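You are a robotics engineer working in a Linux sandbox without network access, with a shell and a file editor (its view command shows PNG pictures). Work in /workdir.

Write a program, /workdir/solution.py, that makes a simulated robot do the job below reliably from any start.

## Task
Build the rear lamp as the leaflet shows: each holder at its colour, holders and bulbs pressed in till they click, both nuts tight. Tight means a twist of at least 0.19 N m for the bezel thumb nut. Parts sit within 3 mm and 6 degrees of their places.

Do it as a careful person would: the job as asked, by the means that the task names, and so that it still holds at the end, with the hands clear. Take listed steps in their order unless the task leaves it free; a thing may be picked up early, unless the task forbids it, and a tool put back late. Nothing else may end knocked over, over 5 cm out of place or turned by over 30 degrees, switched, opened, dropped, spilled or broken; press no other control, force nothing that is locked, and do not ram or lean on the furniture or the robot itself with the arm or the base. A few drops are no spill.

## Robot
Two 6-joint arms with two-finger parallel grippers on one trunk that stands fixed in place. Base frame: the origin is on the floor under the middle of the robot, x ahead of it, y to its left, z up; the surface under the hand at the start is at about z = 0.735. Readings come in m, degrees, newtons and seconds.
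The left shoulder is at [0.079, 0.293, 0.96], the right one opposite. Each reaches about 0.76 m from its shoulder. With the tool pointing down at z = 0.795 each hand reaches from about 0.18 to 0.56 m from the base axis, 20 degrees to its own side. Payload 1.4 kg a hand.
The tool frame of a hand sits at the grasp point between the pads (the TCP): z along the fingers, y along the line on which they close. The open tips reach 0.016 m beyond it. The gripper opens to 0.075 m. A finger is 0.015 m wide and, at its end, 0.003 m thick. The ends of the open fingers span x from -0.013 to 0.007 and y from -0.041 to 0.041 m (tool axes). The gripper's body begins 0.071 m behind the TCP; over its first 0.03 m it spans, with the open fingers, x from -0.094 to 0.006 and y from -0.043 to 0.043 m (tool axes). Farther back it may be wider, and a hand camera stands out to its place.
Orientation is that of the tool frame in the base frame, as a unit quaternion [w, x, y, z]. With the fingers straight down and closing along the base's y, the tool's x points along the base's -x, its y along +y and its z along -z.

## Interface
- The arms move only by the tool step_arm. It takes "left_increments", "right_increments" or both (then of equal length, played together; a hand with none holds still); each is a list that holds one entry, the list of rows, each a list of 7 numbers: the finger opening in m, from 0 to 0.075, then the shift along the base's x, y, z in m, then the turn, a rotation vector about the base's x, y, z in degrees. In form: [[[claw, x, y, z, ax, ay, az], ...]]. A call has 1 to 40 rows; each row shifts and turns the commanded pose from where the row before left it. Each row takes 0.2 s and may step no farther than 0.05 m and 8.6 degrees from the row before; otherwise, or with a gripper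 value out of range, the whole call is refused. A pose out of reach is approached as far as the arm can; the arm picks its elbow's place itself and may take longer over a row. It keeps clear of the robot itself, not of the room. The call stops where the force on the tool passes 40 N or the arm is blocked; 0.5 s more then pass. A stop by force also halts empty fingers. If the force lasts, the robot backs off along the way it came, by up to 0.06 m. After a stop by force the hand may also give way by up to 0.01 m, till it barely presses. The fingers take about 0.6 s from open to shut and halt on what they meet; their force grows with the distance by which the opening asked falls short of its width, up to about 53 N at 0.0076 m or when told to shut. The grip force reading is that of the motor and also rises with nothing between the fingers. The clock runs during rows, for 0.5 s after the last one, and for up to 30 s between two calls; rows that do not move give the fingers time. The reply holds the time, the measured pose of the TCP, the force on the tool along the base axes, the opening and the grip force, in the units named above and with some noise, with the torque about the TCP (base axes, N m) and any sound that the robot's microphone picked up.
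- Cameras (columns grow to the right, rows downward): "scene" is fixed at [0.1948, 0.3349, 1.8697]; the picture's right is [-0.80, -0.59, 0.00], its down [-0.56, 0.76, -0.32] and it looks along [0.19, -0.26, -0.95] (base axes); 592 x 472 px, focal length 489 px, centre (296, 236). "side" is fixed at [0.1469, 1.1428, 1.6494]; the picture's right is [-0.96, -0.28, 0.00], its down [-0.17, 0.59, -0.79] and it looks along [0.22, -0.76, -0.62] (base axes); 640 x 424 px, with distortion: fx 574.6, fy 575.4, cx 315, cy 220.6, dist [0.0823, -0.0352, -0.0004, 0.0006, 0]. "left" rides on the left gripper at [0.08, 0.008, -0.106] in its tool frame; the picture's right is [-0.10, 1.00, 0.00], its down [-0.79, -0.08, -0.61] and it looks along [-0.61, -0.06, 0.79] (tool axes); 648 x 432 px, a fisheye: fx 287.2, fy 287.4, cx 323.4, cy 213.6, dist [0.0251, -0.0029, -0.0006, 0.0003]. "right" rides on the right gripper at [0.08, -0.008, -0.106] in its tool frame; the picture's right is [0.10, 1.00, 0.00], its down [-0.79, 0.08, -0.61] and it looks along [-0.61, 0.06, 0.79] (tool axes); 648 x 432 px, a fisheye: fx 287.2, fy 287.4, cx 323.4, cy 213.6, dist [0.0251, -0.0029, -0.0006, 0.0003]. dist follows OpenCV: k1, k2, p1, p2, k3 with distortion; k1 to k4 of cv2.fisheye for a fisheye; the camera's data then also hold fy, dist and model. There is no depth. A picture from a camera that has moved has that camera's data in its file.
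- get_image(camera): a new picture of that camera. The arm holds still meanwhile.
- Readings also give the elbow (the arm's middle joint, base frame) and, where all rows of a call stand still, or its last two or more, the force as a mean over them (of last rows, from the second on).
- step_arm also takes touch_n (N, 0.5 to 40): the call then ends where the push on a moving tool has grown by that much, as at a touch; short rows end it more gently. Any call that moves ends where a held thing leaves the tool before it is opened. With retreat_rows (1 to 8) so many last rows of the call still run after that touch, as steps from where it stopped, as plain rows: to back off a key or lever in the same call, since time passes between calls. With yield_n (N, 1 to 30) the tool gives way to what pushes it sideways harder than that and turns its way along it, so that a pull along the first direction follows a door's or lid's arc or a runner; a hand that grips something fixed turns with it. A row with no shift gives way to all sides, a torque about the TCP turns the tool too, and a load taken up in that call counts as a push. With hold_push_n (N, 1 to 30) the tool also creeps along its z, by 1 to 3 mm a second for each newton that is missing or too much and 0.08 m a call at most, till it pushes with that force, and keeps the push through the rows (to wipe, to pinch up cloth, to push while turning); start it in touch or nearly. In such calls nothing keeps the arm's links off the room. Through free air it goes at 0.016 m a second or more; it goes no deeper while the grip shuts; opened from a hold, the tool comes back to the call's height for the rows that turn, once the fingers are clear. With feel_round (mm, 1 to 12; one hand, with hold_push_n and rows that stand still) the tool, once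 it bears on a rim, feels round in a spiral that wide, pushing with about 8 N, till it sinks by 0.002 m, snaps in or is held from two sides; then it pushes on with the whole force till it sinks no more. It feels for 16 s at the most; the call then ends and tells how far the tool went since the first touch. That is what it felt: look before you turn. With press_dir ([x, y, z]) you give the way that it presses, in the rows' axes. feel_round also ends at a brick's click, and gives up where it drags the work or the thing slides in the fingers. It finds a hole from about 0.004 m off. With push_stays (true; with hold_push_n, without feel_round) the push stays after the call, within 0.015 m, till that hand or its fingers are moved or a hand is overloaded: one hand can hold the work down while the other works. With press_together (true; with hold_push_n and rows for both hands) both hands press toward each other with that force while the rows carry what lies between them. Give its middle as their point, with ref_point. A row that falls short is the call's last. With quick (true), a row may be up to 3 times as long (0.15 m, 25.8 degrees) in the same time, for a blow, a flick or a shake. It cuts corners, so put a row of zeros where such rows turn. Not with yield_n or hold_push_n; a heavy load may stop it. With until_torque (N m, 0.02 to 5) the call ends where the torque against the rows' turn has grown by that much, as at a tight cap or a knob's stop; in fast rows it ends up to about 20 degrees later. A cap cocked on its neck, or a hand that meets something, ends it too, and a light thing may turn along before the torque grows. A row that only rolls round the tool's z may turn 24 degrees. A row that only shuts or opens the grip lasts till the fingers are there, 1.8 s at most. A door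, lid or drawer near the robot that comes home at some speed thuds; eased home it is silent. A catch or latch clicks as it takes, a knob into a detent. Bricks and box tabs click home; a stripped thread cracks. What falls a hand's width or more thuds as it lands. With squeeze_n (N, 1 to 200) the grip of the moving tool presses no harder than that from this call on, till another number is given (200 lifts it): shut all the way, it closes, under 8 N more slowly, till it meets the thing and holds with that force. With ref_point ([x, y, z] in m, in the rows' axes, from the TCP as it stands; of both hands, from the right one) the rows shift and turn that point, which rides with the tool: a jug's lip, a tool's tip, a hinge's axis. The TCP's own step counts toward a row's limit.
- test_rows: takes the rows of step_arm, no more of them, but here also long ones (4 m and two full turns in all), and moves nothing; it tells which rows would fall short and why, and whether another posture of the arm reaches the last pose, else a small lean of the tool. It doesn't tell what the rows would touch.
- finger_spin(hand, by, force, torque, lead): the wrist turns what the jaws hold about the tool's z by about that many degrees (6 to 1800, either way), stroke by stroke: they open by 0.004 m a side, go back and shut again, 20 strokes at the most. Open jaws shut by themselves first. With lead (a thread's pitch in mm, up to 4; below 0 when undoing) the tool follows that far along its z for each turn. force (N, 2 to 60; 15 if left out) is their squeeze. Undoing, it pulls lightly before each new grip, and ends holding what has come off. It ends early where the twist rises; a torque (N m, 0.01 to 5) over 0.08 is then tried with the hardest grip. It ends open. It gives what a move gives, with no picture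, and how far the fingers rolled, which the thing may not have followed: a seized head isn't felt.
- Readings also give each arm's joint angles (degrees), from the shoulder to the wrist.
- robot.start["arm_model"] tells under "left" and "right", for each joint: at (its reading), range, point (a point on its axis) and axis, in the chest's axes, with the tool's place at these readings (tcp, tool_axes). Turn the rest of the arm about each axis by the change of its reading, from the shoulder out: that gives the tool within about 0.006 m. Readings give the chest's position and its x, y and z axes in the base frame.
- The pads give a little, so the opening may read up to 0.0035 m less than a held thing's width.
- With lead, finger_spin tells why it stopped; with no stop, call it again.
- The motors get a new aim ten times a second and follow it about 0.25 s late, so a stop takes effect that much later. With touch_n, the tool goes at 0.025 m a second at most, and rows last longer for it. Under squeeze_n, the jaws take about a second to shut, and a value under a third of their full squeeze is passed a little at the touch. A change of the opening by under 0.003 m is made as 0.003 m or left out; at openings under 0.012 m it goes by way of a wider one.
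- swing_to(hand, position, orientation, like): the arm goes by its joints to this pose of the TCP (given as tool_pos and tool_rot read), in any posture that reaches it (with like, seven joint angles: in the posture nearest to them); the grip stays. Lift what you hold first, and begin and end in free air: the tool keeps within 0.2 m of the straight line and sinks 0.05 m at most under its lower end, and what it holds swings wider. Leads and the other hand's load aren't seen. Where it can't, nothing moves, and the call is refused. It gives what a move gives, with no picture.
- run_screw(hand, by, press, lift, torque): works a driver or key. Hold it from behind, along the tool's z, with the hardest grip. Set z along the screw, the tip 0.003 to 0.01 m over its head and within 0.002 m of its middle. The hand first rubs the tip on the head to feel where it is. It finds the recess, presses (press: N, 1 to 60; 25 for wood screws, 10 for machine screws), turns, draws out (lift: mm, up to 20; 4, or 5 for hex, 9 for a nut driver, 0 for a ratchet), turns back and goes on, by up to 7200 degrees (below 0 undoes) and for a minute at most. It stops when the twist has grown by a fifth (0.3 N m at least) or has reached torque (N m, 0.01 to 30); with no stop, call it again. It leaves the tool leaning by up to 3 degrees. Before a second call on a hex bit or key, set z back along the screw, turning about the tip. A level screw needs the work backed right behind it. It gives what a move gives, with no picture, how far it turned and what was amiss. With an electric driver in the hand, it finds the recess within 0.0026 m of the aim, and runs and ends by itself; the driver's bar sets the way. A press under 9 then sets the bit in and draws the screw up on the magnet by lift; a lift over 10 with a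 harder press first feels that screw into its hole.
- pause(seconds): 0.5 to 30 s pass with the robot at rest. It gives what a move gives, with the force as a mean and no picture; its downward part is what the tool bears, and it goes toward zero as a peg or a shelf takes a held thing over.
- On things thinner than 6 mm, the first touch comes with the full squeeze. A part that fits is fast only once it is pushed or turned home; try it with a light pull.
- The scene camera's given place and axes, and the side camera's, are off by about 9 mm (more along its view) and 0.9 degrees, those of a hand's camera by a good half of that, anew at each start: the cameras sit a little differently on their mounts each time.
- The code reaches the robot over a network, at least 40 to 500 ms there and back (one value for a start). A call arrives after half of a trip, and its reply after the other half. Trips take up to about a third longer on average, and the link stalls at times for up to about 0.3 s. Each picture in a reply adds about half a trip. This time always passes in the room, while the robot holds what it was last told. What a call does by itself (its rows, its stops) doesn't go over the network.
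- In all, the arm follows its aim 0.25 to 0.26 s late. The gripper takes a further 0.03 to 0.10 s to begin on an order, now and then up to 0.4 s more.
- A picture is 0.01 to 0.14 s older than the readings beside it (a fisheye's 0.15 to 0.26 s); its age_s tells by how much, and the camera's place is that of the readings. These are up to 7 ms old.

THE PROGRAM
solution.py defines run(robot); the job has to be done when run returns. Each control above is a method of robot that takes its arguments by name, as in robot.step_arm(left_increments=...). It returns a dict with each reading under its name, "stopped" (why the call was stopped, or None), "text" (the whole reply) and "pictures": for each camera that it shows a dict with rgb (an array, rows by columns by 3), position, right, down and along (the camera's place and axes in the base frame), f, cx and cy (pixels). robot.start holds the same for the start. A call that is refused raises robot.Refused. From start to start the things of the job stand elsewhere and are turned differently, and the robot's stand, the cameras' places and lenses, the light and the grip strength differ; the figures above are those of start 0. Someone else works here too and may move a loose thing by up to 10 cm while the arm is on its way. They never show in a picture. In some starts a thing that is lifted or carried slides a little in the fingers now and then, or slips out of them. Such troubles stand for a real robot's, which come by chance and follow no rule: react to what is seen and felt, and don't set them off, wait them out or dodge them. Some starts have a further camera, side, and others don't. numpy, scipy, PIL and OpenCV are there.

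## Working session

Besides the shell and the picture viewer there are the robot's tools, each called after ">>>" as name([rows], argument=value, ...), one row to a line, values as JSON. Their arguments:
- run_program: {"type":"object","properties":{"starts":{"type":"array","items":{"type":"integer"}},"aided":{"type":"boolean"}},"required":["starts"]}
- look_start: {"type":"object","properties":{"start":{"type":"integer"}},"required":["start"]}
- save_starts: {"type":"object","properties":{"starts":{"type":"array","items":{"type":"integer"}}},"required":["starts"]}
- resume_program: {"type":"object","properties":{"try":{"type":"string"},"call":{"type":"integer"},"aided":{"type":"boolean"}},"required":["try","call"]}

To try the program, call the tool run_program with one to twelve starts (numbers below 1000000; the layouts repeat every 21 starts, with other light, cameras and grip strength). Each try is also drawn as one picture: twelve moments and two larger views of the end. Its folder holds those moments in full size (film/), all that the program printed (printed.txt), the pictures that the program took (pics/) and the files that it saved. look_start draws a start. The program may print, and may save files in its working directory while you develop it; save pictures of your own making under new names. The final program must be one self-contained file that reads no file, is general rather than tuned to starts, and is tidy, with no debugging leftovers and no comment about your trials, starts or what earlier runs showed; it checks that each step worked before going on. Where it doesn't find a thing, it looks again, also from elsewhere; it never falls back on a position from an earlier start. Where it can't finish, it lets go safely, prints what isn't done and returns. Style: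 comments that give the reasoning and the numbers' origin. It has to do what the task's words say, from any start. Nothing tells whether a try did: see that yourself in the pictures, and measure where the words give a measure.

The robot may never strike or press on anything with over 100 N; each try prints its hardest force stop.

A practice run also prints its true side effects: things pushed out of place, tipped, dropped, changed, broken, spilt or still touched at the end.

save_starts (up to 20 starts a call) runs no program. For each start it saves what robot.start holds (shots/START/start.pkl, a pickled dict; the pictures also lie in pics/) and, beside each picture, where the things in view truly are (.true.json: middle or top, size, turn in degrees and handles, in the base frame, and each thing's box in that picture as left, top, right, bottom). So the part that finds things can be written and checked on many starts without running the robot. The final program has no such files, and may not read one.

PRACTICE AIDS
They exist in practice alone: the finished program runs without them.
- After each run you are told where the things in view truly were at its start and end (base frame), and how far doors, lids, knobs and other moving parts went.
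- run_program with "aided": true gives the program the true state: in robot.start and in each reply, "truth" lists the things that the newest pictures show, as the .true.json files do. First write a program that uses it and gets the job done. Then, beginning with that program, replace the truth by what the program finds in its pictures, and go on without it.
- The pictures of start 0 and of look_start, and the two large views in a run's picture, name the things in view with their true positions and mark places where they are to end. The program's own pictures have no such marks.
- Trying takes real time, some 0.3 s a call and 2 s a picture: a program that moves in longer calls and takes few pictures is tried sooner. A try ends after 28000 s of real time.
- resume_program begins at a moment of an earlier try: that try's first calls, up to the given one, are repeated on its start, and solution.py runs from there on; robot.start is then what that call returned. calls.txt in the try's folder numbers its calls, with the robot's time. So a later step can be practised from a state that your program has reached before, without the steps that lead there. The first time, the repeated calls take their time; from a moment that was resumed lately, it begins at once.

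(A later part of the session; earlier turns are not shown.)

```bash
cd /workdir && cat src/p4_parts.py src/p5_find.py
```

```text
# ----------------------------------------------------------------------------------------------
# The lamp's parts and the furniture of the job. All sizes were measured from hand-camera
# pictures; each frame has its origin on the underside, in the middle.
# ----------------------------------------------------------------------------------------------

SOCKETS = {"orange": -102, "red": -34, "blue": 34, "white": 102}      # along the housing
STUDS = (-162, 162)
DECK, POST_TOP, STUD_TOP = 20, 49, 77
BOARD_TOP = 9
RAILS = ((-52, 20), (0, 23))                                          # across the rack, and top
RACK_HOLES = (-114, -38, 38, 114)

HOUSING = Shape(
    [Box((-180, 180), (-48, 48), (0, DECK - 0.5))]
    + [Rod(r, (DECK - 1, top), x) for x in STUDS for r, top in ((9, POST_TOP), (3, STUD_TOP))],
    [Bevel(a, b, DECK, 1) for a, b in sides(corners((-180, 180), (-48, 48)))]
    + [Circle(r, DECK, x) for x in SOCKETS.values() for r in (16.9, 9.5)]
    + [line for x in SOCKETS.values() for line in outline(corners((x - 26, x + 26), (-45, -33)), DECK)]
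    + [Wall((r, low), (r, top), x) for x in STUDS for r, low, top in ((9, DECK, POST_TOP), (2.9, POST_TOP, STUD_TOP))]
    + [Circle(9, DECK, x) for x in STUDS],
    holes=[Rod(9, (8, 30), x) for x in SOCKETS.values()], grey=True)

# With the bezel in the hand, little but the lenses' tops shows of the lamp.
LAMP = Shape(HOUSING.solids, HOUSING.edges + [Circle(24.45, 77.3, x) for x in SOCKETS.values()])

BOARD = Shape([Box((-149, 149), (-87.5, 87.5), (0, BOARD_TOP))],
              outline(corners((-149, 149), (-87.5, 87.5)), BOARD_TOP, 6))

RACK = Shape(
    [Box((-149.5, 149.5), (-79.5, 79.5), (0, BOARD_TOP))]
    + [Box((-140, 140), (y - 13.75, y + 13.75), (0, top)) for y, top in RAILS]
    + [Rod(2, (0, 17), x, 46) for x in (-38, 38)],
    outline(corners((-149.5, 149.5), (-79.5, 79.5)), BOARD_TOP, 6)
    + [line for y, top in RAILS for line in outline(corners((-140, 140), (y - 13.75, y + 13.75)), top, 8)]
    + [Circle(8.9, top, x, y) for x in RACK_HOLES for y, top in RAILS],
    holes=[Rod(8.9, (BOARD_TOP, 40), x, y) for x in RACK_HOLES for y, _ in RAILS])

BEZEL = Shape(
    [Box((-132, 132), (-33, 33), (0, 5)), Box((-176, 176), (-14, 14), (0, 5))],
    outline(corners((-132, 132), (-33, 33)), 5, 5)
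    + [Line([side * a, b, 5], [side * c, d, 5]) for side in (-1, 1)
       for a, b, c, d in ((134, -14, 176, -14), (176, -14, 176, 14), (176, 14, 134, 14))]
    + [Circle(26.4, 5, x) for x in SOCKETS.values()] + [Circle(3.75, 5, x) for x in STUDS],
    holes=[Rod(26.4, (-9, 14), x) for x in SOCKETS.values()] + [Rod(3.75, (-9, 14), x) for x in STUDS], grey=True)

BEZEL_LIES = 24                                                       # on its rest, over the table
REST = Shape([Box((-111, 111), (-32, 32), (0, 6))] + [Box((x - 6, x + 6), (-32, 32), (0, BEZEL_LIES)) for x in (-68, 68)],
             outline(corners((-111, 111), (-32, 32)), 6))

LEANING = turn(0, -29 * DEG)                                          # the leaflet, an A3 sheet on an easel
LEAFLET = Shape([Box((-215, 215), (-2, 6), (0, 300), LEANING), Box((-215, 215), (0, 185), (0, 3))],
                [Line([x, 0, 0], LEANING @ [x, 0, 297]) for x in (-215, 215)], grey=True)

HOLDER = Shape(
    [Turned([(0, 0), (7.85, 0), (7.85, 10.2), (11.35, 10.2), (11.35, 30), (8.6, 30), (8.6, 15), (0, 15)])],
    [Circle(7.55, 0.3), Wall((7.85, 0), (7.85, 10.2)), Circle(11.35, 10.2), Wall((11.35, 10.2), (11.35, 30)),
     Circle(11.35, 30), Circle(8.6, 30)])

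GLOBE = [(12.15 * np.cos(a), 34.8 + 12.15 * np.sin(a)) for a in np.linspace(-22, 90, 9) * DEG]
BULB = Shape(
    [Turned([(0, 1.7), (7.45, 1.7), (7.45, 18), *GLOBE])],
    [Circle(7.45, 1.7), Wall((7.45, 1.7), (7.45, 18)), Circle(7.45, 18), Wall((7.4, 20), GLOBE[0]), Ball(12.15, 34.8, GLOBE[0][1])])

CUP = Shape(
    [Turned([(12, 0), (25.2, 0), (25.2, 26), (22.9, 26), (19, 13), (12, 6)])],
    [Circle(25.2, 0.3), Wall((25.2, 0), (25.2, 26)), Circle(25.2, 25.7), Circle(22.9, 26), Circle(12, 6)])

LENS = Shape(
    [Turned([(0, 0), (28.9, 0), (28.9, 8.6), (25.7, 8.6), (25, 37.3), (0, 37.3)])],
    [Circle(28.9, 0), Circle(28.9, 8.6), Wall((28.9, 0), (28.9, 8.6)), Wall((25.7, 8.6), (25.05, 36.2)), Circle(24.45, 37.2)])

NUT = Shape(
    [Turned([(2.8, 0), (7, 0), (7, 6), (12, 6), (12, 17), (2.8, 17)])],
    [Circle(7, 0), Wall((7, 0), (7, 6)), Circle(12, 6), Wall((12, 6), (12, 17)), Circle(12, 17), Circle(2.8, 17)])


def directions(step):
    """Frames whose z axes cover the sphere, about `step` apart."""
    tilts = np.linspace(0, np.pi, int(round(np.pi / step)) + 1)
    pairs = np.concatenate([grid([t], np.linspace(0, 2 * np.pi, max(1, int(2 * np.pi * np.sin(t) / step)), endpoint=False))
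                            for t in tilts])
    return turn(2, pairs[:, 1]) @ turn(1, pairs[:, 0])


class Kind:
    """A kind of round part. It is held by its axis at the first height in `grips` (the others
    serve only to move it to a better place), with the fingertips `bite` beyond that point.
    Going into the lamp it could first touch with its origin at height `entry`, and ends at `seat`.
    `lies` is its axis's tilt when it rests on its side."""

    def __init__(self, name, shape, grips, bite, squeeze, entry, seat, lies):
        self.name, self.shape, self.squeeze, self.lies = name, shape, squeeze, lies * DEG
        self.grips, self.bite, self.entry, self.seat = np.array(grips) * MM, bite * MM, entry * MM, seat * MM
        section = shape.solids[0].section
        self.width, self.length = self.width_at(self.grips[0]), np.ptp(section[:, 1])
        self.middle = EZ * (section[:, 1].min() + self.length / 2)
        rings = [ring for a, b in sides(list(section)) for ring in np.linspace(a, b, int(np.linalg.norm(b - a) / (7 * MM)) + 2)[:-1]]
        self.skin = np.concatenate([turn(2, np.arange(12) * np.pi / 6)[..., 0] * r + EZ * z for r, z in rings if r > 0])
        cells = grid(*[span(0.03, self.width / 7)] * 3) + self.middle
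        heights = self.middle[2] + np.linspace(-0.42, 0.42, 20) * self.length
        width = np.interp(cells[:, 2], heights, [self.width_at(z) for z in heights], 0, 0)
        self.core = self.thinned(cells[np.hypot(cells[:, 0], cells[:, 1]) < 0.425 * width], 32)
        self.outlines = np.array([self.outline(tilt) for tilt in np.linspace(0, np.pi, 37)])

    def width_at(self, height):
        return 2 * float(0.05 - self.shape.distance(np.array([0.05, 0, height])))

    @staticmethod
    def thinned(rows, n):
        return rows[np.linspace(0, len(rows) - 1, n).astype(int)]

    def outline(self, tilt):
        """The edges that show from this angle off the axis, at a usual distance."""
        eye = self.middle + 0.2 * turn(1, tilt)[:, 2]
        points, tangents, _ = self.shape.seen_from(eye)
        return self.thinned(np.c_[points, tangents][~Body(self.shape, Pose()).hides(points, eye)], 56)


# A holder needs the full squeeze for its press; glass and thin walls get about half of it.
KINDS = {kind.name: kind for kind in (
    Kind("holder", HOLDER, grips=(21, 27, 14), bite=6.5, squeeze=200, entry=DECK, seat=10, lies=90),
    Kind("cup", CUP, grips=(17,), bite=7.5, squeeze=25, entry=40, seat=DECK, lies=90),
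    Kind("bulb", BULB, grips=(34.8, 11), bite=7.5, squeeze=30, entry=38.3, seat=24.5, lies=81),
    Kind("lens", LENS, grips=(26,), bite=7.5, squeeze=25, entry=46, seat=40, lies=97),
    Kind("nut", NUT, grips=(11.5,), bite=4.5, squeeze=30, entry=STUD_TOP, seat=54, lies=90))}

STOCK = {("lens", "amber"): 1, ("lens", "red"): 2, ("lens", "clear"): 1, ("cup", "grey"): 4,
         **{("holder", colour): 1 for colour in SOCKETS}, ("nut", "brass"): 2, ("bulb", "amber"): 1, ("bulb", "clear"): 3}


class Part(Body):
    def __init__(self, sort, pose):
        self.sort, self.kind = sort, KINDS[sort[0]]
        super().__init__(self.kind.shape, pose)
        self.skin = self.kind.skin

    def crowds(self, other):
        """Whether the two are too near each other to be both there. Only in the lamp do parts stack."""
        stacked = other.place and other.kind.seat < self.kind.seat
        return not stacked and np.linalg.norm((self.middle - other.middle)[:2]) < 0.4 * (self.kind.width + other.kind.width)

    def __str__(self):
        return " ".join(self.sort[::-1])


# ----------------------------------------------------------------------------------------------
# Finding things
# ----------------------------------------------------------------------------------------------

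# Colours against the table's, as View.colours gives them, with their spread.
COLOURS = {"orange": ((0.55, -0.34, 0.4), (0.12, 0.14, 0.5)),
           "red": ((1.0, 0.06, 0.3), (0.25, 0.1, 0.6)),
           "blue": ((-0.14, 0.58, 0.1), (0.12, 0.15, 0.6)),
           "white": ((0.14, 0.16, 0.55), (0.08, 0.08, 0.25)),
           "deck": ((0.19, 0.11, -0.6), (0.1, 0.1, 0.3))}


def likeness(colours, name):
    mean, sd = COLOURS[name]
    return np.exp(-0.5 * np.sum(((colours - np.float32(mean)) / np.float32(sd)) ** 2, -1))


def ring_mean(image, inner, outer):
    """The mean of an image over a ring round each pixel."""
    r = np.hypot(*np.meshgrid(span(outer, 1), span(outer, 1)))
    ring = np.float32((r >= inner) & (r <= outer))
    return cv2.filter2D(np.float32(image), -1, ring / ring.sum(), borderType=cv2.BORDER_CONSTANT)


def find_rings(view):
    """Rough places of the sockets' coloured rings on the dark deck, from one picture."""
    cell, eye = 1.5 * MM, view.camera.p
    cells = span(0.3, cell)
    plane = grid(eye[0] + cells, eye[1] + cells, [TABLE + DECK * MM]).reshape(len(cells), len(cells), 3)
    uv = view.project(plane)
    colours, shown = sample(view.colours(), uv), sample(view.open_pixels(), uv, cv2.INTER_NEAREST)
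    dark = shown * (colours[..., 2] < cv2.dilate(colours[..., 2] * shown, np.ones((21, 21))) - 0.3)
    setting = ring_mean(dark, 14, 18) * ring_mean(dark, 0, 4) * (ring_mean(shown, 0, 13) > 0.98)
    rings = {}
    for name in SOCKETS:
        score = ring_mean(likeness(colours, name), 6.5, 10.5) * setting
        if score.max() > 0.2:
            rings[name] = plane.reshape(-1, 3)[score.argmax()]
    spaced = lambda a, b: abs(np.linalg.norm(rings[a] - rings[b]) / abs(SOCKETS[a] - SOCKETS[b]) / MM - 1) < 0.2
    return {a: place for a, place in rings.items() if any(spaced(a, b) for b in rings if b != a)}


def calibrate_on_housing(views):
    """Finds the housing, and with it the arms' errors: first from the rings, then from all edges."""
    rings = [find_rings(view) for view in views]
    places = {name: [r[name] for r in rings if name in r] for name in SOCKETS}
    if min(map(len, places.values())) < 2:
        raise Trouble("the housing's four sockets are not in sight")
    row = np.array([np.median(p, 0) for p in places.values()])
    along = row[-1] - row[0]
    housing = Body(HOUSING, flat(*row.mean(0)[:2], TABLE, np.arctan2(along[1], along[0]))).expect_level(0.05, 20 * DEG)
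    sightings = [(view, np.repeat([[SOCKETS[name] * MM, 0, DECK * MM] for name in r], 2, 0),
                  np.repeat(view.project(np.array(list(r.values()))), 2, 0), np.tile(np.eye(2), (len(r), 1)))
                 for view, r in zip(views, rings) if r]

    def measure(reach):
        for view, local, seen, normal in sightings:
            points = housing.pose.out(local)
            uv = view.project(points)
            offset = np.sum((seen - uv) * normal, 1)
            yield view, housing, points, uv, normal, offset, 1 / (1 + (offset / reach) ** 2) ** 2, np.arange(len(uv))

    views = [s[0] for s in sightings]
    arms = list({view.arm.hand: view.arm for view in views}.values())
    adjust(views, [housing], measure, (80, 40, 20, 10, 5, 3), arms=arms)
    fit(views, [housing], arms=arms)
    return housing


def search_flat(views, shape, foot, xs, ys, yaws):
    """The level pose within these bounds whose top edges are best borne out by the pictures.
    The pictures' edges are gathered in a map for each height, over which the shape is slid."""
    cell = 2 * MM
    local, tangents, _ = shape.seen_from(EZ)
    level = np.abs(tangents[:, 2]) < 0.1
    local, tangents = local[level][::2], tangents[level][::2]
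    heights, layer = np.unique(np.round(local[:, 2] / (3 * MM)), return_inverse=True)
    pad = int(shape.radius / cell) + 2
    nx, ny = int(np.ptp(xs) / cell) + 1, int(np.ptp(ys) / cell) + 1
    plane = grid(xs[0] + cell * np.arange(-pad, nx + pad), ys[0] + cell * np.arange(-pad, ny + pad), [foot])
    maps, weight = np.zeros((len(heights), 8, len(plane)), np.float32), np.full((len(heights), 1, len(plane)), 0.5)
    for view in views:
        near = np.nonzero(np.linalg.norm(plane - view.camera.p, axis=1) < 0.36)[0]
        for k in range(len(heights)):
            points = plane[near] + EZ * local[layer == k, 2].mean()
            uv = view.project(points)
            shown = sample(view.open_pixels(), uv, cv2.INTER_NEAREST) > 0
            points, uv = points[shown], uv[shown]
            dx, dy = view.project(points + EX * MM) - uv, view.project(points + EY * MM) - uv
            for way, angle in enumerate(np.arange(8) * np.pi / 8):
                maps[k, way, near[shown]] += view.edge_support(uv, (dx * np.cos(angle) + dy * np.sin(angle))[:, ::-1] * [1, -1])
            weight[k, 0, near[shown]] += 1
    maps = np.float32(maps / weight).reshape(len(heights), 8, nx + 2 * pad, ny + 2 * pad)
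    found = []
    for yaw in yaws:
        steps = np.round(local @ turn(2, yaw).T / cell).astype(int) + pad
        ways = np.round((np.arctan2(tangents[:, 1], tangents[:, 0]) + yaw) * 8 / np.pi).astype(int) % 8
        score = sum(maps[k, way, i:i + nx, j:j + ny] for k, way, (i, j, _) in zip(layer, ways, steps))
        i, j = np.unravel_index(score.argmax(), score.shape)
        found.append((score[i, j], flat(xs[0] + i * cell, ys[0] + j * cell, foot, yaw)))
    return Body(shape, max(found, key=lambda f: f[0])[1]).expect_level(5 * MM, 2 * DEG)


def support(views, body, shifts, others=()):
    """How well the pictures' edges bear out the body, at each of these shifts from its pose."""
    total, count = np.zeros(len(shifts)), 0
    for view in views:
        local, tangents, _ = body.visible_edges(view, others)
        points = body.pose.out(local)
        normal = view.across(points, tangents @ body.pose.R.T)[1]
        total += view.edge_support(view.project(points + shifts[:, None]), normal).sum(1)
        count += len(points)
    return total / (count + 20)
```

```bash
cd /workdir && cat src/p5b_parts.py src/p6_rig.py
```

```text
# Tints against the table's: middle, direction of the long axis (degrees), long and short spread.
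PAINTS = {"table": ((-0.01, 0), 0, 0.04, 0.04), "wood": ((0.375, -0.18), -60, 0.07, 0.028),
          "grey": ((0.18, 0.08), -63, 0.08, 0.04), "orange": ((0.71, -0.75), -75, 0.28, 0.09),
          "red": ((1.2, 0.02), 0, 0.27, 0.13), "blue": ((-0.18, 0.62), 0, 0.12, 0.13),
          "brass": ((0.32, -0.5), -72, 0.18, 0.055), "amber": ((0.62, -0.14), -45, 0.16, 0.1)}
PAINT_OF = {"white": "grey", "clear": "grey", ("lens", "amber"): "orange"}


def paint_of(sort):
    return list(PAINTS).index(PAINT_OF.get(sort) or PAINT_OF.get(sort[1], sort[1]))


def paint_maps(view):
    """For each paint, the chance that a pixel shows it (0 to 255)."""
    if "paints" not in view.cache:
        tints = cv2.GaussianBlur(view.tints(), (0, 0), 0.8)
        odds = []
        for middle, way, *sd in PAINTS.values():
            d = (tints - np.float32(middle)) @ np.float32(turn(2, way * DEG)[:2, :2] / sd)
            odds.append(1 / np.square(np.square(1 + (d[..., 0] ** 2 + d[..., 1] ** 2) / 6)) / np.float32(np.sqrt(np.prod(sd))))
        view.cache["paints"] = (255 * np.array(odds) / (sum(odds) + 0.01)).astype(np.uint8)
    return view.cache["paints"]


def blank_out(view, bodies):
    """Takes the grey furniture out of a view's grey paint, so that grey parts stand out, and the
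    leaflet, which has pictures of all the parts, out of the view altogether. What is bright on the
    dark housing stays, as it may be a part that lies there."""
    rows, cols = view.rgb.shape[:2]
    bright = cv2.dilate(np.uint8(view.colours()[..., 2] > 0), np.ones((5, 5))) > 0
    rays = view.ray(grid(np.arange(0, rows, 2) + 0.5, np.arange(0, cols, 2) + 0.5)[:, ::-1])
    for body in bodies:
        if body.shape.grey:
            met = np.any([box.met_by(body.pose.into(view.camera.p), rays @ body.pose.R)
                          for box in body.shape.solids if isinstance(box, Box)], 0)
            layer = view.open_pixels() if body.shape is LEAFLET else paint_maps(view)[list(PAINTS).index("grey")]
            layer *= np.kron(~met.reshape(rows // 2, -1), np.ones((2, 2), bool)) | (bright & (body.shape is HOUSING))


def room_distance(points, bodies, reach=15 * MM):
    """Distance of points to the table, or to the nearest body that is within reach of them."""
    x, y, z = (np.ascontiguousarray(points[..., i]) for i in range(3))
    gap, low, high = z - TABLE, np.array([x.min(), y.min(), z.min()]) if x.size else 0, [x.max(), y.max(), z.max()] if x.size else 0
    for body in bodies:
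        middle, radius = body.middle, body.shape.radius
        if np.linalg.norm(middle - np.clip(middle, low, high)) < radius + np.max(reach):
            near = (x - middle[0]) ** 2 + (y - middle[1]) ** 2 + (z - middle[2]) ** 2 < (radius + reach) ** 2
            gap[near] = np.minimum(gap[near], body.distance(points[near]))
    return gap


class Votes:
    """Cells of space over the table, each with the share of views that show each paint there."""
    CELL = 4 * MM

    def __init__(self, views, xs, ys, top):
        axes = np.arange(*xs, self.CELL), np.arange(*ys, self.CELL), TABLE + np.arange(6 * MM, top, 1.5 * self.CELL)
        self.size, self.cells = tuple(map(len, axes)), grid(*axes)
        votes, self.weight = np.zeros((len(PAINTS), len(self.cells)), np.float32), np.zeros(len(self.cells), np.float32)
        for view in views:
            reach = np.linalg.norm(self.cells - view.camera.p, axis=1)
            near = np.nonzero(reach < 0.34)[0]
            uv = view.project(self.cells[near])
            shown = sample(view.open_pixels(), uv, cv2.INTER_NEAREST) > 0
            near, (col, row) = near[shown], np.round(uv[shown]).astype(int).T
            votes[:, near] += paint_maps(view)[:, row, col] / 255 * (0.2 / reach[near]) ** 2
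            self.weight[near] += (0.2 / reach[near]) ** 2
        self.share = votes / (self.weight + 0.3)

    def peaks(self, sort, bodies, count):
        """Places where a part of this sort may be, likeliest first."""
        kind, share = KINDS[sort[0]], self.share[paint_of(sort)].reshape(self.size)
        blur = kind.width / 4 / self.CELL
        share = ndimage.gaussian_filter(share, (blur, blur, 0)) - ndimage.gaussian_filter(share, (2.5 * blur, 2.5 * blur, 0))
        some = share > 0.02
        height = room_distance(self.cells[some.ravel()], bodies)
        share[some] *= np.exp(-0.5 * ((height - min(kind.width, kind.length) / 2) / (7 * MM)) ** 2)
        tops = np.nonzero(((share == ndimage.maximum_filter(share, (5, 5, 9))) & (share > 0.03)).ravel())[0]
        places = self.cells[tops[np.argsort(-share.ravel()[tops])]]
        return list(places[unclaimed(places, bodies)][:count])


def within(points, xs, ys):
    return (points[..., 0] > xs[0]) & (points[..., 0] < xs[1]) & (points[..., 1] > ys[0]) & (points[..., 1] < ys[1])


def unclaimed(points, bodies):
    """Which of the points are not where a known part already is."""
    free = np.ones(len(points), bool)
    for part in [body for body in bodies if isinstance(body, Part)]:
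        free &= np.linalg.norm((points - part.middle)[:, :2], axis=1) > part.kind.width / 2 + 4 * MM
    return free


def views_of(views, point, radius, count=7):
    """The nearest views that show a ball round the point."""
    ball = point + radius * np.r_[np.eye(3), -np.eye(3)[:2]]
    ranked = sorted((np.linalg.norm(view.camera.p - point) / (view.sees(ball).mean() ** 2 + 1e-3), i) for i, view in enumerate(views))
    return [views[i] for reach, i in ranked[:count] if reach < FARTHEST]


def unrest(kind, poses, bodies):
    """By how much a part at these poses sinks into things, or lacks support to some side."""
    skin = poses.out(kind.skin)
    gap = room_distance(skin, bodies)
    out = turn(2, np.arange(8) * np.pi / 4)[..., 0] @ np.swapaxes(skin - poses.out(kind.middle[None]), -1, -2)
    return np.maximum(-gap.min(-1), np.where(out > -3 * MM, gap[..., None, :], 1).min(-1).max(-1))


def likely_poses(views, sort, centre, bodies, count=3):
    """Tries a part in every direction and at every shift within reach against the pictures'
    edges and paints. A small shift only slides its outline, so each view is scored once."""
    kind, frames = KINDS[sort[0]], directions(14 * DEG)
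    shifts = grid(span(15 * MM, 1.5 * MM), span(15 * MM, 1.5 * MM), span(10 * MM, 2 * MM))
    score = np.zeros((len(frames), len(shifts)), np.float32)
    for view in views:
        toward = unit(view.camera.p - centre) @ frames
        R = frames @ turn(2, np.arctan2(toward[:, 1], toward[:, 0]))
        outline = kind.outlines[np.round(np.arccos(np.clip(toward[:, 2], -1, 1)) / np.pi * 36).astype(int)]
        pose = Pose(centre - R @ kind.middle, R)
        uv, normal = view.across(pose.out(outline[..., :3]).reshape(-1, 3), (outline[..., 3:] @ np.swapaxes(R, 1, 2)).reshape(-1, 3))
        way = np.round(np.arctan2(normal[:, 1], normal[:, 0]) * 8 / np.pi).astype(int).reshape(len(R), -1) % 8
        slide = np.round(view.project(centre + shifts) - view.project(centre)).astype(int)
        low, size, pad = slide.min(0), np.ptp(slide, axis=0) + 1, 200
        shown = view.open_pixels()
        maps = np.concatenate([view.edge_maps(), paint_maps(view)[None, paint_of(sort)]]) * shown + 60 * (1 - shown)
        windows = np.lib.stride_tricks.sliding_window_view(np.pad(maps, ((0, 0), (pad, pad), (pad, pad)), constant_values=60), size[::-1], (1, 2))
        for layer, pixels, weight in ((way, uv.reshape(len(R), -1, 2), 0.7), (8, view.project(pose.out(kind.core)), 0.3)):
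            corner = np.clip(np.round(pixels).astype(int) + low + pad, 0, np.array(windows.shape[2:0:-1]) - 1)
            total = windows[layer, corner[..., 1], corner[..., 0]].sum(1, dtype=np.uint16)
            score += total[:, slide[:, 1] - low[1], slide[:, 0] - low[0]] * np.float32(weight / 255 / pixels.shape[1] / len(views))
    best = np.argpartition(-score, 6, axis=1)[:, :6].ravel()
    which = np.repeat(np.arange(len(frames)), 6)
    poses = Pose(centre + shifts[best] - frames[which] @ kind.middle, frames[which])
    score = score[which, best] - 0.015 * np.maximum(unrest(kind, poses, bodies) / MM - 2.5, 0)
    score += usualness(poses.axis)
    found = []
    for k in np.argsort(-score):
        if score[k] < max(0.2, score.max() - 0.06) or len(found) == count:
            break
        if all(angle_between(poses[k].axis, pose.axis) > 40 * DEG for pose in found):
            found.append(poses[k])
    return found


def paint_share(views, part, others):
    """How much of what shows of the part has its paint."""
    points, shares = part.pose.out(part.kind.core), []
    for view in views:
        shown = view.sees(points)
        for body in others:
            shown &= ~body.hides(points, view.camera.p)
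        shares += list(sample(paint_maps(view)[paint_of(part.sort)], view.project(points[shown])) / 255)
    return np.mean(shares) if shares else 0.0


FIXED = VIEW_SD / 100
# The least rating at which a part is believed: about midway between those of real parts and of
# their look-alikes, such as the housing's coloured rings.
PRESENT = {"holder": 0.55, "cup": 0.5, "bulb": 0.41, "lens": 0.53, "nut": 0.45}


def rating(views, part, others):
    """How well the pictures bear out the part at its pose, by its edges and its paint (0 to 1)."""
    return agreement(views, part, others)[0] ** 0.7 * paint_share(views, part, others) ** 0.3


def usualness(axis):
    """Parts mostly stand, often lie, and are hardly ever upside down."""
    return 0.02 * axis[..., 2] + 0.02 * (axis[..., 2] > 0.9)


def refine(views, part, others, resting=False):
    """Fits a part to the views, which stay as they were, and rates the result. One that rests
    squarely on something keeps its height and tilt, and is the likelier for it."""
    tools = [view.tool for view in views]
    part.expect(*(([3 * MM, 3 * MM, 0.2 * MM], [0.2 * DEG, 0.2 * DEG, 8 * DEG]) if resting else ([3 * MM] * 3, [6 * DEG] * 3)))
    fit(views, [part], others, (3, 2), view_sd=VIEW_SD / 2)
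    merit = rating(views, part, others) + usualness(part.pose.axis) + 0.06 * resting
    for view, tool in zip(views, tools):
        view.put(tool)
    return merit - 0.04 * max(abs(unrest(part.kind, part.pose, others)) / MM - 1.2, 0)


def at_rest(kind, pose, bodies):
    """The pose set square on what is under it, standing or lying, if it is near such a rest."""
    tilt = min((0, kind.lies, np.pi), key=lambda tilt: abs(np.arccos(np.clip(pose.axis[2], -1, 1)) - tilt))
    R, pivot = turn(2, np.arctan2(*pose.axis[1::-1])) @ turn(1, tilt), EZ * kind.grips[0]
    heights = span(6 * MM, 0.4 * MM)[:, None] * EZ
    poses = Pose(pose.out(pivot) - R @ pivot + heights, np.tile(R, (len(heights), 1, 1)))
    wobble = np.abs(unrest(kind, poses, bodies))
    return poses[wobble.argmin()] if wobble.min() < 1 * MM and angle_between(R[:, 2], pose.axis) < 25 * DEG else None


def candidates(views, sort, pose, others):
    """The part fitted freely from this pose and, where it can, set square: (merit, part) for each."""
    free = Part(sort, pose)
    found = [(refine(views, free, others), free)]
    square = at_rest(free.kind, pose, others) or at_rest(free.kind, free.pose, others)
    if square:
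        part = Part(sort, square)
        found.append((refine(views, part, others, True), part))
    for merit, part in found: part.merit = merit   #D
    return found


def rack_places(kind, bodies):
    """The poses in which parts of this kind stand in the rack's holes."""
    y, z = {"holder": (RAILS[0][0], 9.8), "bulb": (RAILS[1][0], 7.5)}.get(kind.name, (None, None))
    return [body.pose @ flat(x * MM, y * MM, z * MM) for body in bodies if body.shape is RACK and z for x in RACK_HOLES]


def standing_bulbs(views, bodies, xs, ys, count=5):
    """Poses in which a bulb may stand on the rack or the board. A clear one takes on the colour of
    the wood there, so it is its round outline that is looked for."""
    radius, poses = 12.15 * MM, []
    for body in [body for body in bodies if body.shape in (RACK, BOARD)]:
        cells = grid(span(0.15, 2 * MM), span(0.088, 2 * MM), [0])
        tops = np.max([top * MM * (body.shape.distance(cells + EZ * (top - 1) * MM) < 0) for top in (BOARD_TOP, *(top for _, top in RAILS))], 0)
        feet = body.pose.out(cells + EZ * (tops[:, None] - 1.7 * MM))
        centres, total, weight = feet + EZ * KINDS["bulb"].grips[0], np.zeros(len(cells)), np.full(len(cells), 1.0)
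        wanted = within(feet, xs, ys) & unclaimed(feet, bodies)
        for view in views:
            near = np.nonzero(wanted & (np.linalg.norm(centres - view.camera.p, axis=1) < 0.26))[0]
            near = near[view.sees(centres[near], radius)]
            toward = unit(view.camera.p - centres[near])
            across = unit(np.cross(toward, EX + EY / 3))
            angles = np.arange(16)[:, None, None] * np.pi / 8
            rim = view.project(centres[near] + radius * (np.cos(angles) * across + np.sin(angles) * np.cross(toward, across)))
            total[near] += np.sqrt(view.edge_support(rim, rim - view.project(centres[near]))).mean(0)
            weight[near] += 1
        score = (total / weight).reshape(151, -1)
        score = np.where(score == ndimage.maximum_filter(score, 9), score, 0).ravel()
        poses += [(score[k], Pose(feet[k])) for k in np.argsort(-score)[:count] if score[k] > 0]
    standing_bulbs.log = [(round(float(s), 2), (p.p * 1000).round()) for s, p in sorted(poses, key=lambda p: -p[0])]   #D
    return [pose for _, pose in sorted(poses, key=lambda p: -p[0])[:count]]


def leads(views, votes, sort, count, bodies, xs, ys, hints):
    """Where a part of this sort is worth looking for: its middle, and its pose if that can be guessed."""
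    kind, hints = KINDS[sort[0]], [hint for hint in hints if hint.sort == sort]
    poses = rack_places(kind, bodies) + [hint.pose for hint in hints]
    poses += standing_bulbs(views, bodies, xs, ys) if sort == ("bulb", "clear") else []
    places = votes.peaks(sort, bodies, 2 * count + 2) + [hint.middle for hint in hints if not unclaimed(hint.middle[None], bodies)[0]]
    found = [(pose.out(kind.middle), pose) for pose in poses] + [(centre, None) for centre in places]
    return [(centre, pose) for centre, pose in found if within(centre, xs, ys)]


def find_parts(views, wanted, bodies, xs, ys, hints=()):
    """The wanted parts (sort: number) that show within the bounds, beside the known bodies.
    Big things come first, as they hide small ones; kinds that look alike compete for a place."""
    for view in views:
        blank_out(view, bodies)
    piled = any(body.place and within(body.middle, xs, ys) for body in bodies)
    votes, found = Votes(views, xs, ys, (96 if piled else 56) * MM), []
    for kinds in (("lens", "cup"), ("holder",), ("nut",), ("bulb",)):
        rated, known = [], bodies + found
        for sort in [sort for sort in wanted if sort[0] in kinds and wanted[sort] > 0]:
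            for centre, given in leads(views, votes, sort, wanted[sort], known, xs, ys, hints):
                near, others = views_of(views, centre, KINDS[sort[0]].width / 2), [b for b in known if b.distance(centre) < 0.06]
                for pose in [] if len(near) < 2 else [given] if given else likely_poses(near, sort, centre, others):
                    rated += candidates(near, sort, pose, others)
        find_parts.log = getattr(find_parts, "log", [])[-300:] + [p for _, p in rated]   #D
        for merit, part in sorted(rated, key=lambda r: -r[0]):
            crowded = any(part.crowds(other) for other in bodies + found if isinstance(other, Part))
            if merit > PRESENT[part.kind.name] and not crowded and sum(p.sort == part.sort for p in found) < wanted[part.sort]:
                found.append(part)
    return found


def find_table_ends(views):
    """How far to the right and to the left the table has been seen. A wall stands at its right
    end, and a bench beyond its left one."""
    ys = span(0.95, 4 * MM)
    cells, table = grid(np.arange(0.25, 0.7, 0.01), ys, [TABLE]), False
    for view in views:
        uv = view.project(cells)
        table |= (sample(paint_maps(view)[0] * view.open_pixels(), uv) > 200) & (np.linalg.norm(cells - view.camera.p, axis=1) < 0.7)
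    ys = ys[table.reshape(-1, len(ys)).mean(0) > 0.25]
    return np.array([ys.min(), ys.max()])


def find_leaflet(views, bezel):
    """The leaflet stands behind the bezel, and hides a strip of the table that is as wide as itself."""
    votes = Votes(views, (bezel.pose.p[0] - 0.05, bezel.pose.p[0] + 0.26), (bezel.pose.p[1] - 0.45, bezel.pose.p[1] + 0.45), 7 * MM)
    table, found = votes.share[0].reshape(votes.size[:2]), []
    cells = grid(span(0.12, Votes.CELL), span(0.26, Votes.CELL), [0]).reshape(61, -1, 3)
    for yaw in -np.pi / 2 + span(16 * DEG, 1 * DEG):
        along, behind = np.abs(cells @ turn(2, yaw)[:, 0]), cells @ turn(2, yaw)[:, 1]
        hidden = (along < 0.21) & (behind > 0) & (behind < 0.03)
        around = (along < 0.235) & (behind > -0.012) & (behind < 0.03) & ~hidden
        score = cv2.filter2D(table, -1, np.float32(around / around.sum() - 2 * hidden / hidden.sum()), borderType=cv2.BORDER_CONSTANT)
        score[:20] = score[-12:] = -1
        found.append((score.max(), flat(*votes.cells[score.argmax(), :2], TABLE, yaw)))
    return Body(LEAFLET, max(found, key=lambda f: f[0])[1].shifted(EX * 7 * MM))       # the cells lie 6 mm up


# ----------------------------------------------------------------------------------------------
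# Moving. Poses are true ones; the arm's model turns them into what the motors have to read.
# ----------------------------------------------------------------------------------------------

WIDE = 0.075
STIFFNESS = np.array([80, 80, 80, 10, 10, 10])      # of the joints, N m per rad: their lag under a known push


class Rig:
    def __init__(self, robot):
        self.robot, self.reply, self.clicks = robot, robot.start, 0
        self.arms = {hand: Arm(hand) for hand in HANDS}
        self.mount = dict(RECKONED_MOUNT)
        self.aim = {hand: self.reading(hand) for hand in HANDS}       # the commanded poses
        self.drift = {hand: np.zeros(6) for hand in HANDS}            # the model's error just here
        self.opening = {hand: WIDE for hand in HANDS}

    def reading(self, hand):
        turned = Rotation.from_quat(np.roll(self.reply[hand + "_tool_rot"], -1))
        return Pose(self.reply[hand + "_tool_pos"], turned.as_matrix())

    def joints(self, hand):
        return self.arms[hand].inverse(self.reading(hand))

    def tool(self, hand):
        return self.arms[hand].true_pose(self.joints(hand)).nudged(self.drift[hand])

    def lag(self, hand):
        return self.arms[hand].inverse(self.aim[hand]) - self.joints(hand)

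    def width(self, hand):
        return self.reply[hand + "_gripper_width"]

    def force(self, hand):
        return np.array(self.reply.get(hand + "_mean force") or self.reply[hand + "_force"])

    def twist(self, hand):
        """The torque with which the tool turns clockwise, seen from above."""
        return self.reply[hand + "_ft_torque"][2]

    def look(self, hand):
        """A picture is older than its pose, so it only counts once the arm has come to rest."""
        for _ in range(3):
            before = self.reading(hand)
            picture = self.call("get_image", camera=hand)["pictures"][hand]
            if np.linalg.norm(self.reading(hand).p - before.p) < 0.4 * MM:
                break
            log("still moving", self.reading(hand).minus(before) / s6)   #D
        return View(picture, self.arms[hand], self.mount[hand], self.width(hand))

    def trust(self, view):
        """Moves from here on start at the place where this view was found to be."""
        self.drift[view.arm.hand] = view.tool.minus(view.reckoned())

    def call(self, control, **arguments):
        try:
            reply = getattr(self.robot, control)(**arguments)
        except self.robot.Refused as refusal:
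            raise Trouble(f"{control} was refused: {refusal}")
        dbg.heard(reply, control)   #D
        self.reply = {**{key: value for key, value in self.reply.items() if "mean" not in key}, **reply}
        self.clicks += sum(line.startswith("heard") and ("snap" in line or "click" in line) for line in reply["text"].split("\n"))
        return reply

    def play(self, paths, **options):
        """Sends the hands through lists of commanded poses. Returns why they stopped, or None."""
        longest = max(map(len, paths.values()))
        for first in range(0, longest, 40):
            rows, passed = {}, {hand: [self.aim[hand]] for hand in paths}
            for hand, path in paths.items():
                passed[hand] += [path[min(i, len(path) - 1)] for i in range(first, min(first + 40, longest))]
                steps = [b.minus(a) for a, b in zip(passed[hand], passed[hand][1:])]
                rows[hand + "_increments"] = [[[self.opening[hand], *map(float, s[:3]), *map(float, s[3:] / DEG)] for s in steps]]
            reply = self.call("step_arm", **rows, **options)
            stopped = reply["stopped"] or ("out of reach" if "out of reach" in reply["text"] else None)
            for hand in paths:          # a stop sets the command back to where the tool is
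                self.aim[hand] = self.reading(hand) if stopped else passed[hand][-1]
            if stopped:
                return stopped
        return None

    def run(self, paths, **options):
        """As play, for moves that nothing should stop."""
        stopped = self.play(paths, **options)
        if stopped:
            raise Trouble(f"a move was stopped ({stopped})")

    def joint_path(self, hand, goals, pace=0.035):
        """Commanded poses along straight lines in joint space, within a row's limits."""
        arm, path = self.arms[hand], []
        q = arm.inverse(self.aim[hand])
        for goal in goals:
            fine = arm.forward(np.linspace(q, goal, 21))
            fastest = max(np.linalg.norm(np.diff(fine.p, axis=0), axis=1).max() / pace,
                          np.linalg.norm(logm(fine.R[1:] @ np.swapaxes(fine.R[:-1], 1, 2)), axis=1).max() / (230 * DEG * pace))
            path += [arm.forward(x) for x in np.linspace(q, goal, int(20 * fastest) + 2)[1:]]
            path, q = path + path[-1:], goal           # a row of rest keeps the lagging arm from cutting the corner
        return path

    def go(self, hand, *poses, pace=0.035):
        """A move through free air."""
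        arm = self.arms[hand]
        self.drift[hand] = np.zeros(6)
        path = self.joint_path(hand, [arm.joints_for(pose) for pose in poses], pace)
        self.run({hand: path + path[-1:]})
        if np.abs(self.aim[hand].minus(self.reading(hand)) / s6).max() > 14: log("AIM OFF", hand, self.aim[hand].minus(self.reading(hand)) / s6)   #D

    def command_for(self, hand, pose, lag):
        arm = self.arms[hand]
        return arm.forward(arm.joints_for(pose.nudged(-self.drift[hand])) + lag)

    def line(self, hand, goal, pace=0.01):
        """Takes the tool straight to the goal. Friction keeps each joint behind its command by
        about as much as on the last move, provided that it goes on the same way."""
        lag = self.lag(hand)
        path = [self.command_for(hand, pose, lag) for pose in between(self.tool(hand), goal, pace)]
        self.run({hand: path + path[-1:]})

    def push(self, hand, pose, lag, newtons, point):
        """Leads the tool to this pose and pushes down through this point. The joints are springs,
        so each is commanded past its place by its own share of the load."""
        _, pivots, axes = self.arms[hand].chain(self.joints(hand))
        wind = np.sum(axes * np.cross(point - pivots, -EZ * newtons), -1) / STIFFNESS
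        path = between(self.aim[hand], self.command_for(hand, pose, lag + wind), 4 * MM)
        return self.play({hand: path + path[-1:] * 2})

    def set_fingers(self, hand, opening, **options):
        self.opening[hand] = float(np.clip(opening, 0, WIDE))
        self.play({hand: [self.aim[hand]] * 3}, **options)


def between(start, goal, pace):
    """Even steps from one pose to another; a turn counts as if on a lever of 0.27 m."""
    step = goal.minus(start)
    n = int(max(np.linalg.norm(step[:3]), np.linalg.norm(step[3:]) * 0.27) / pace) + 1
    return [start.nudged(step * (i + 1) / n) for i in range(n)]
```

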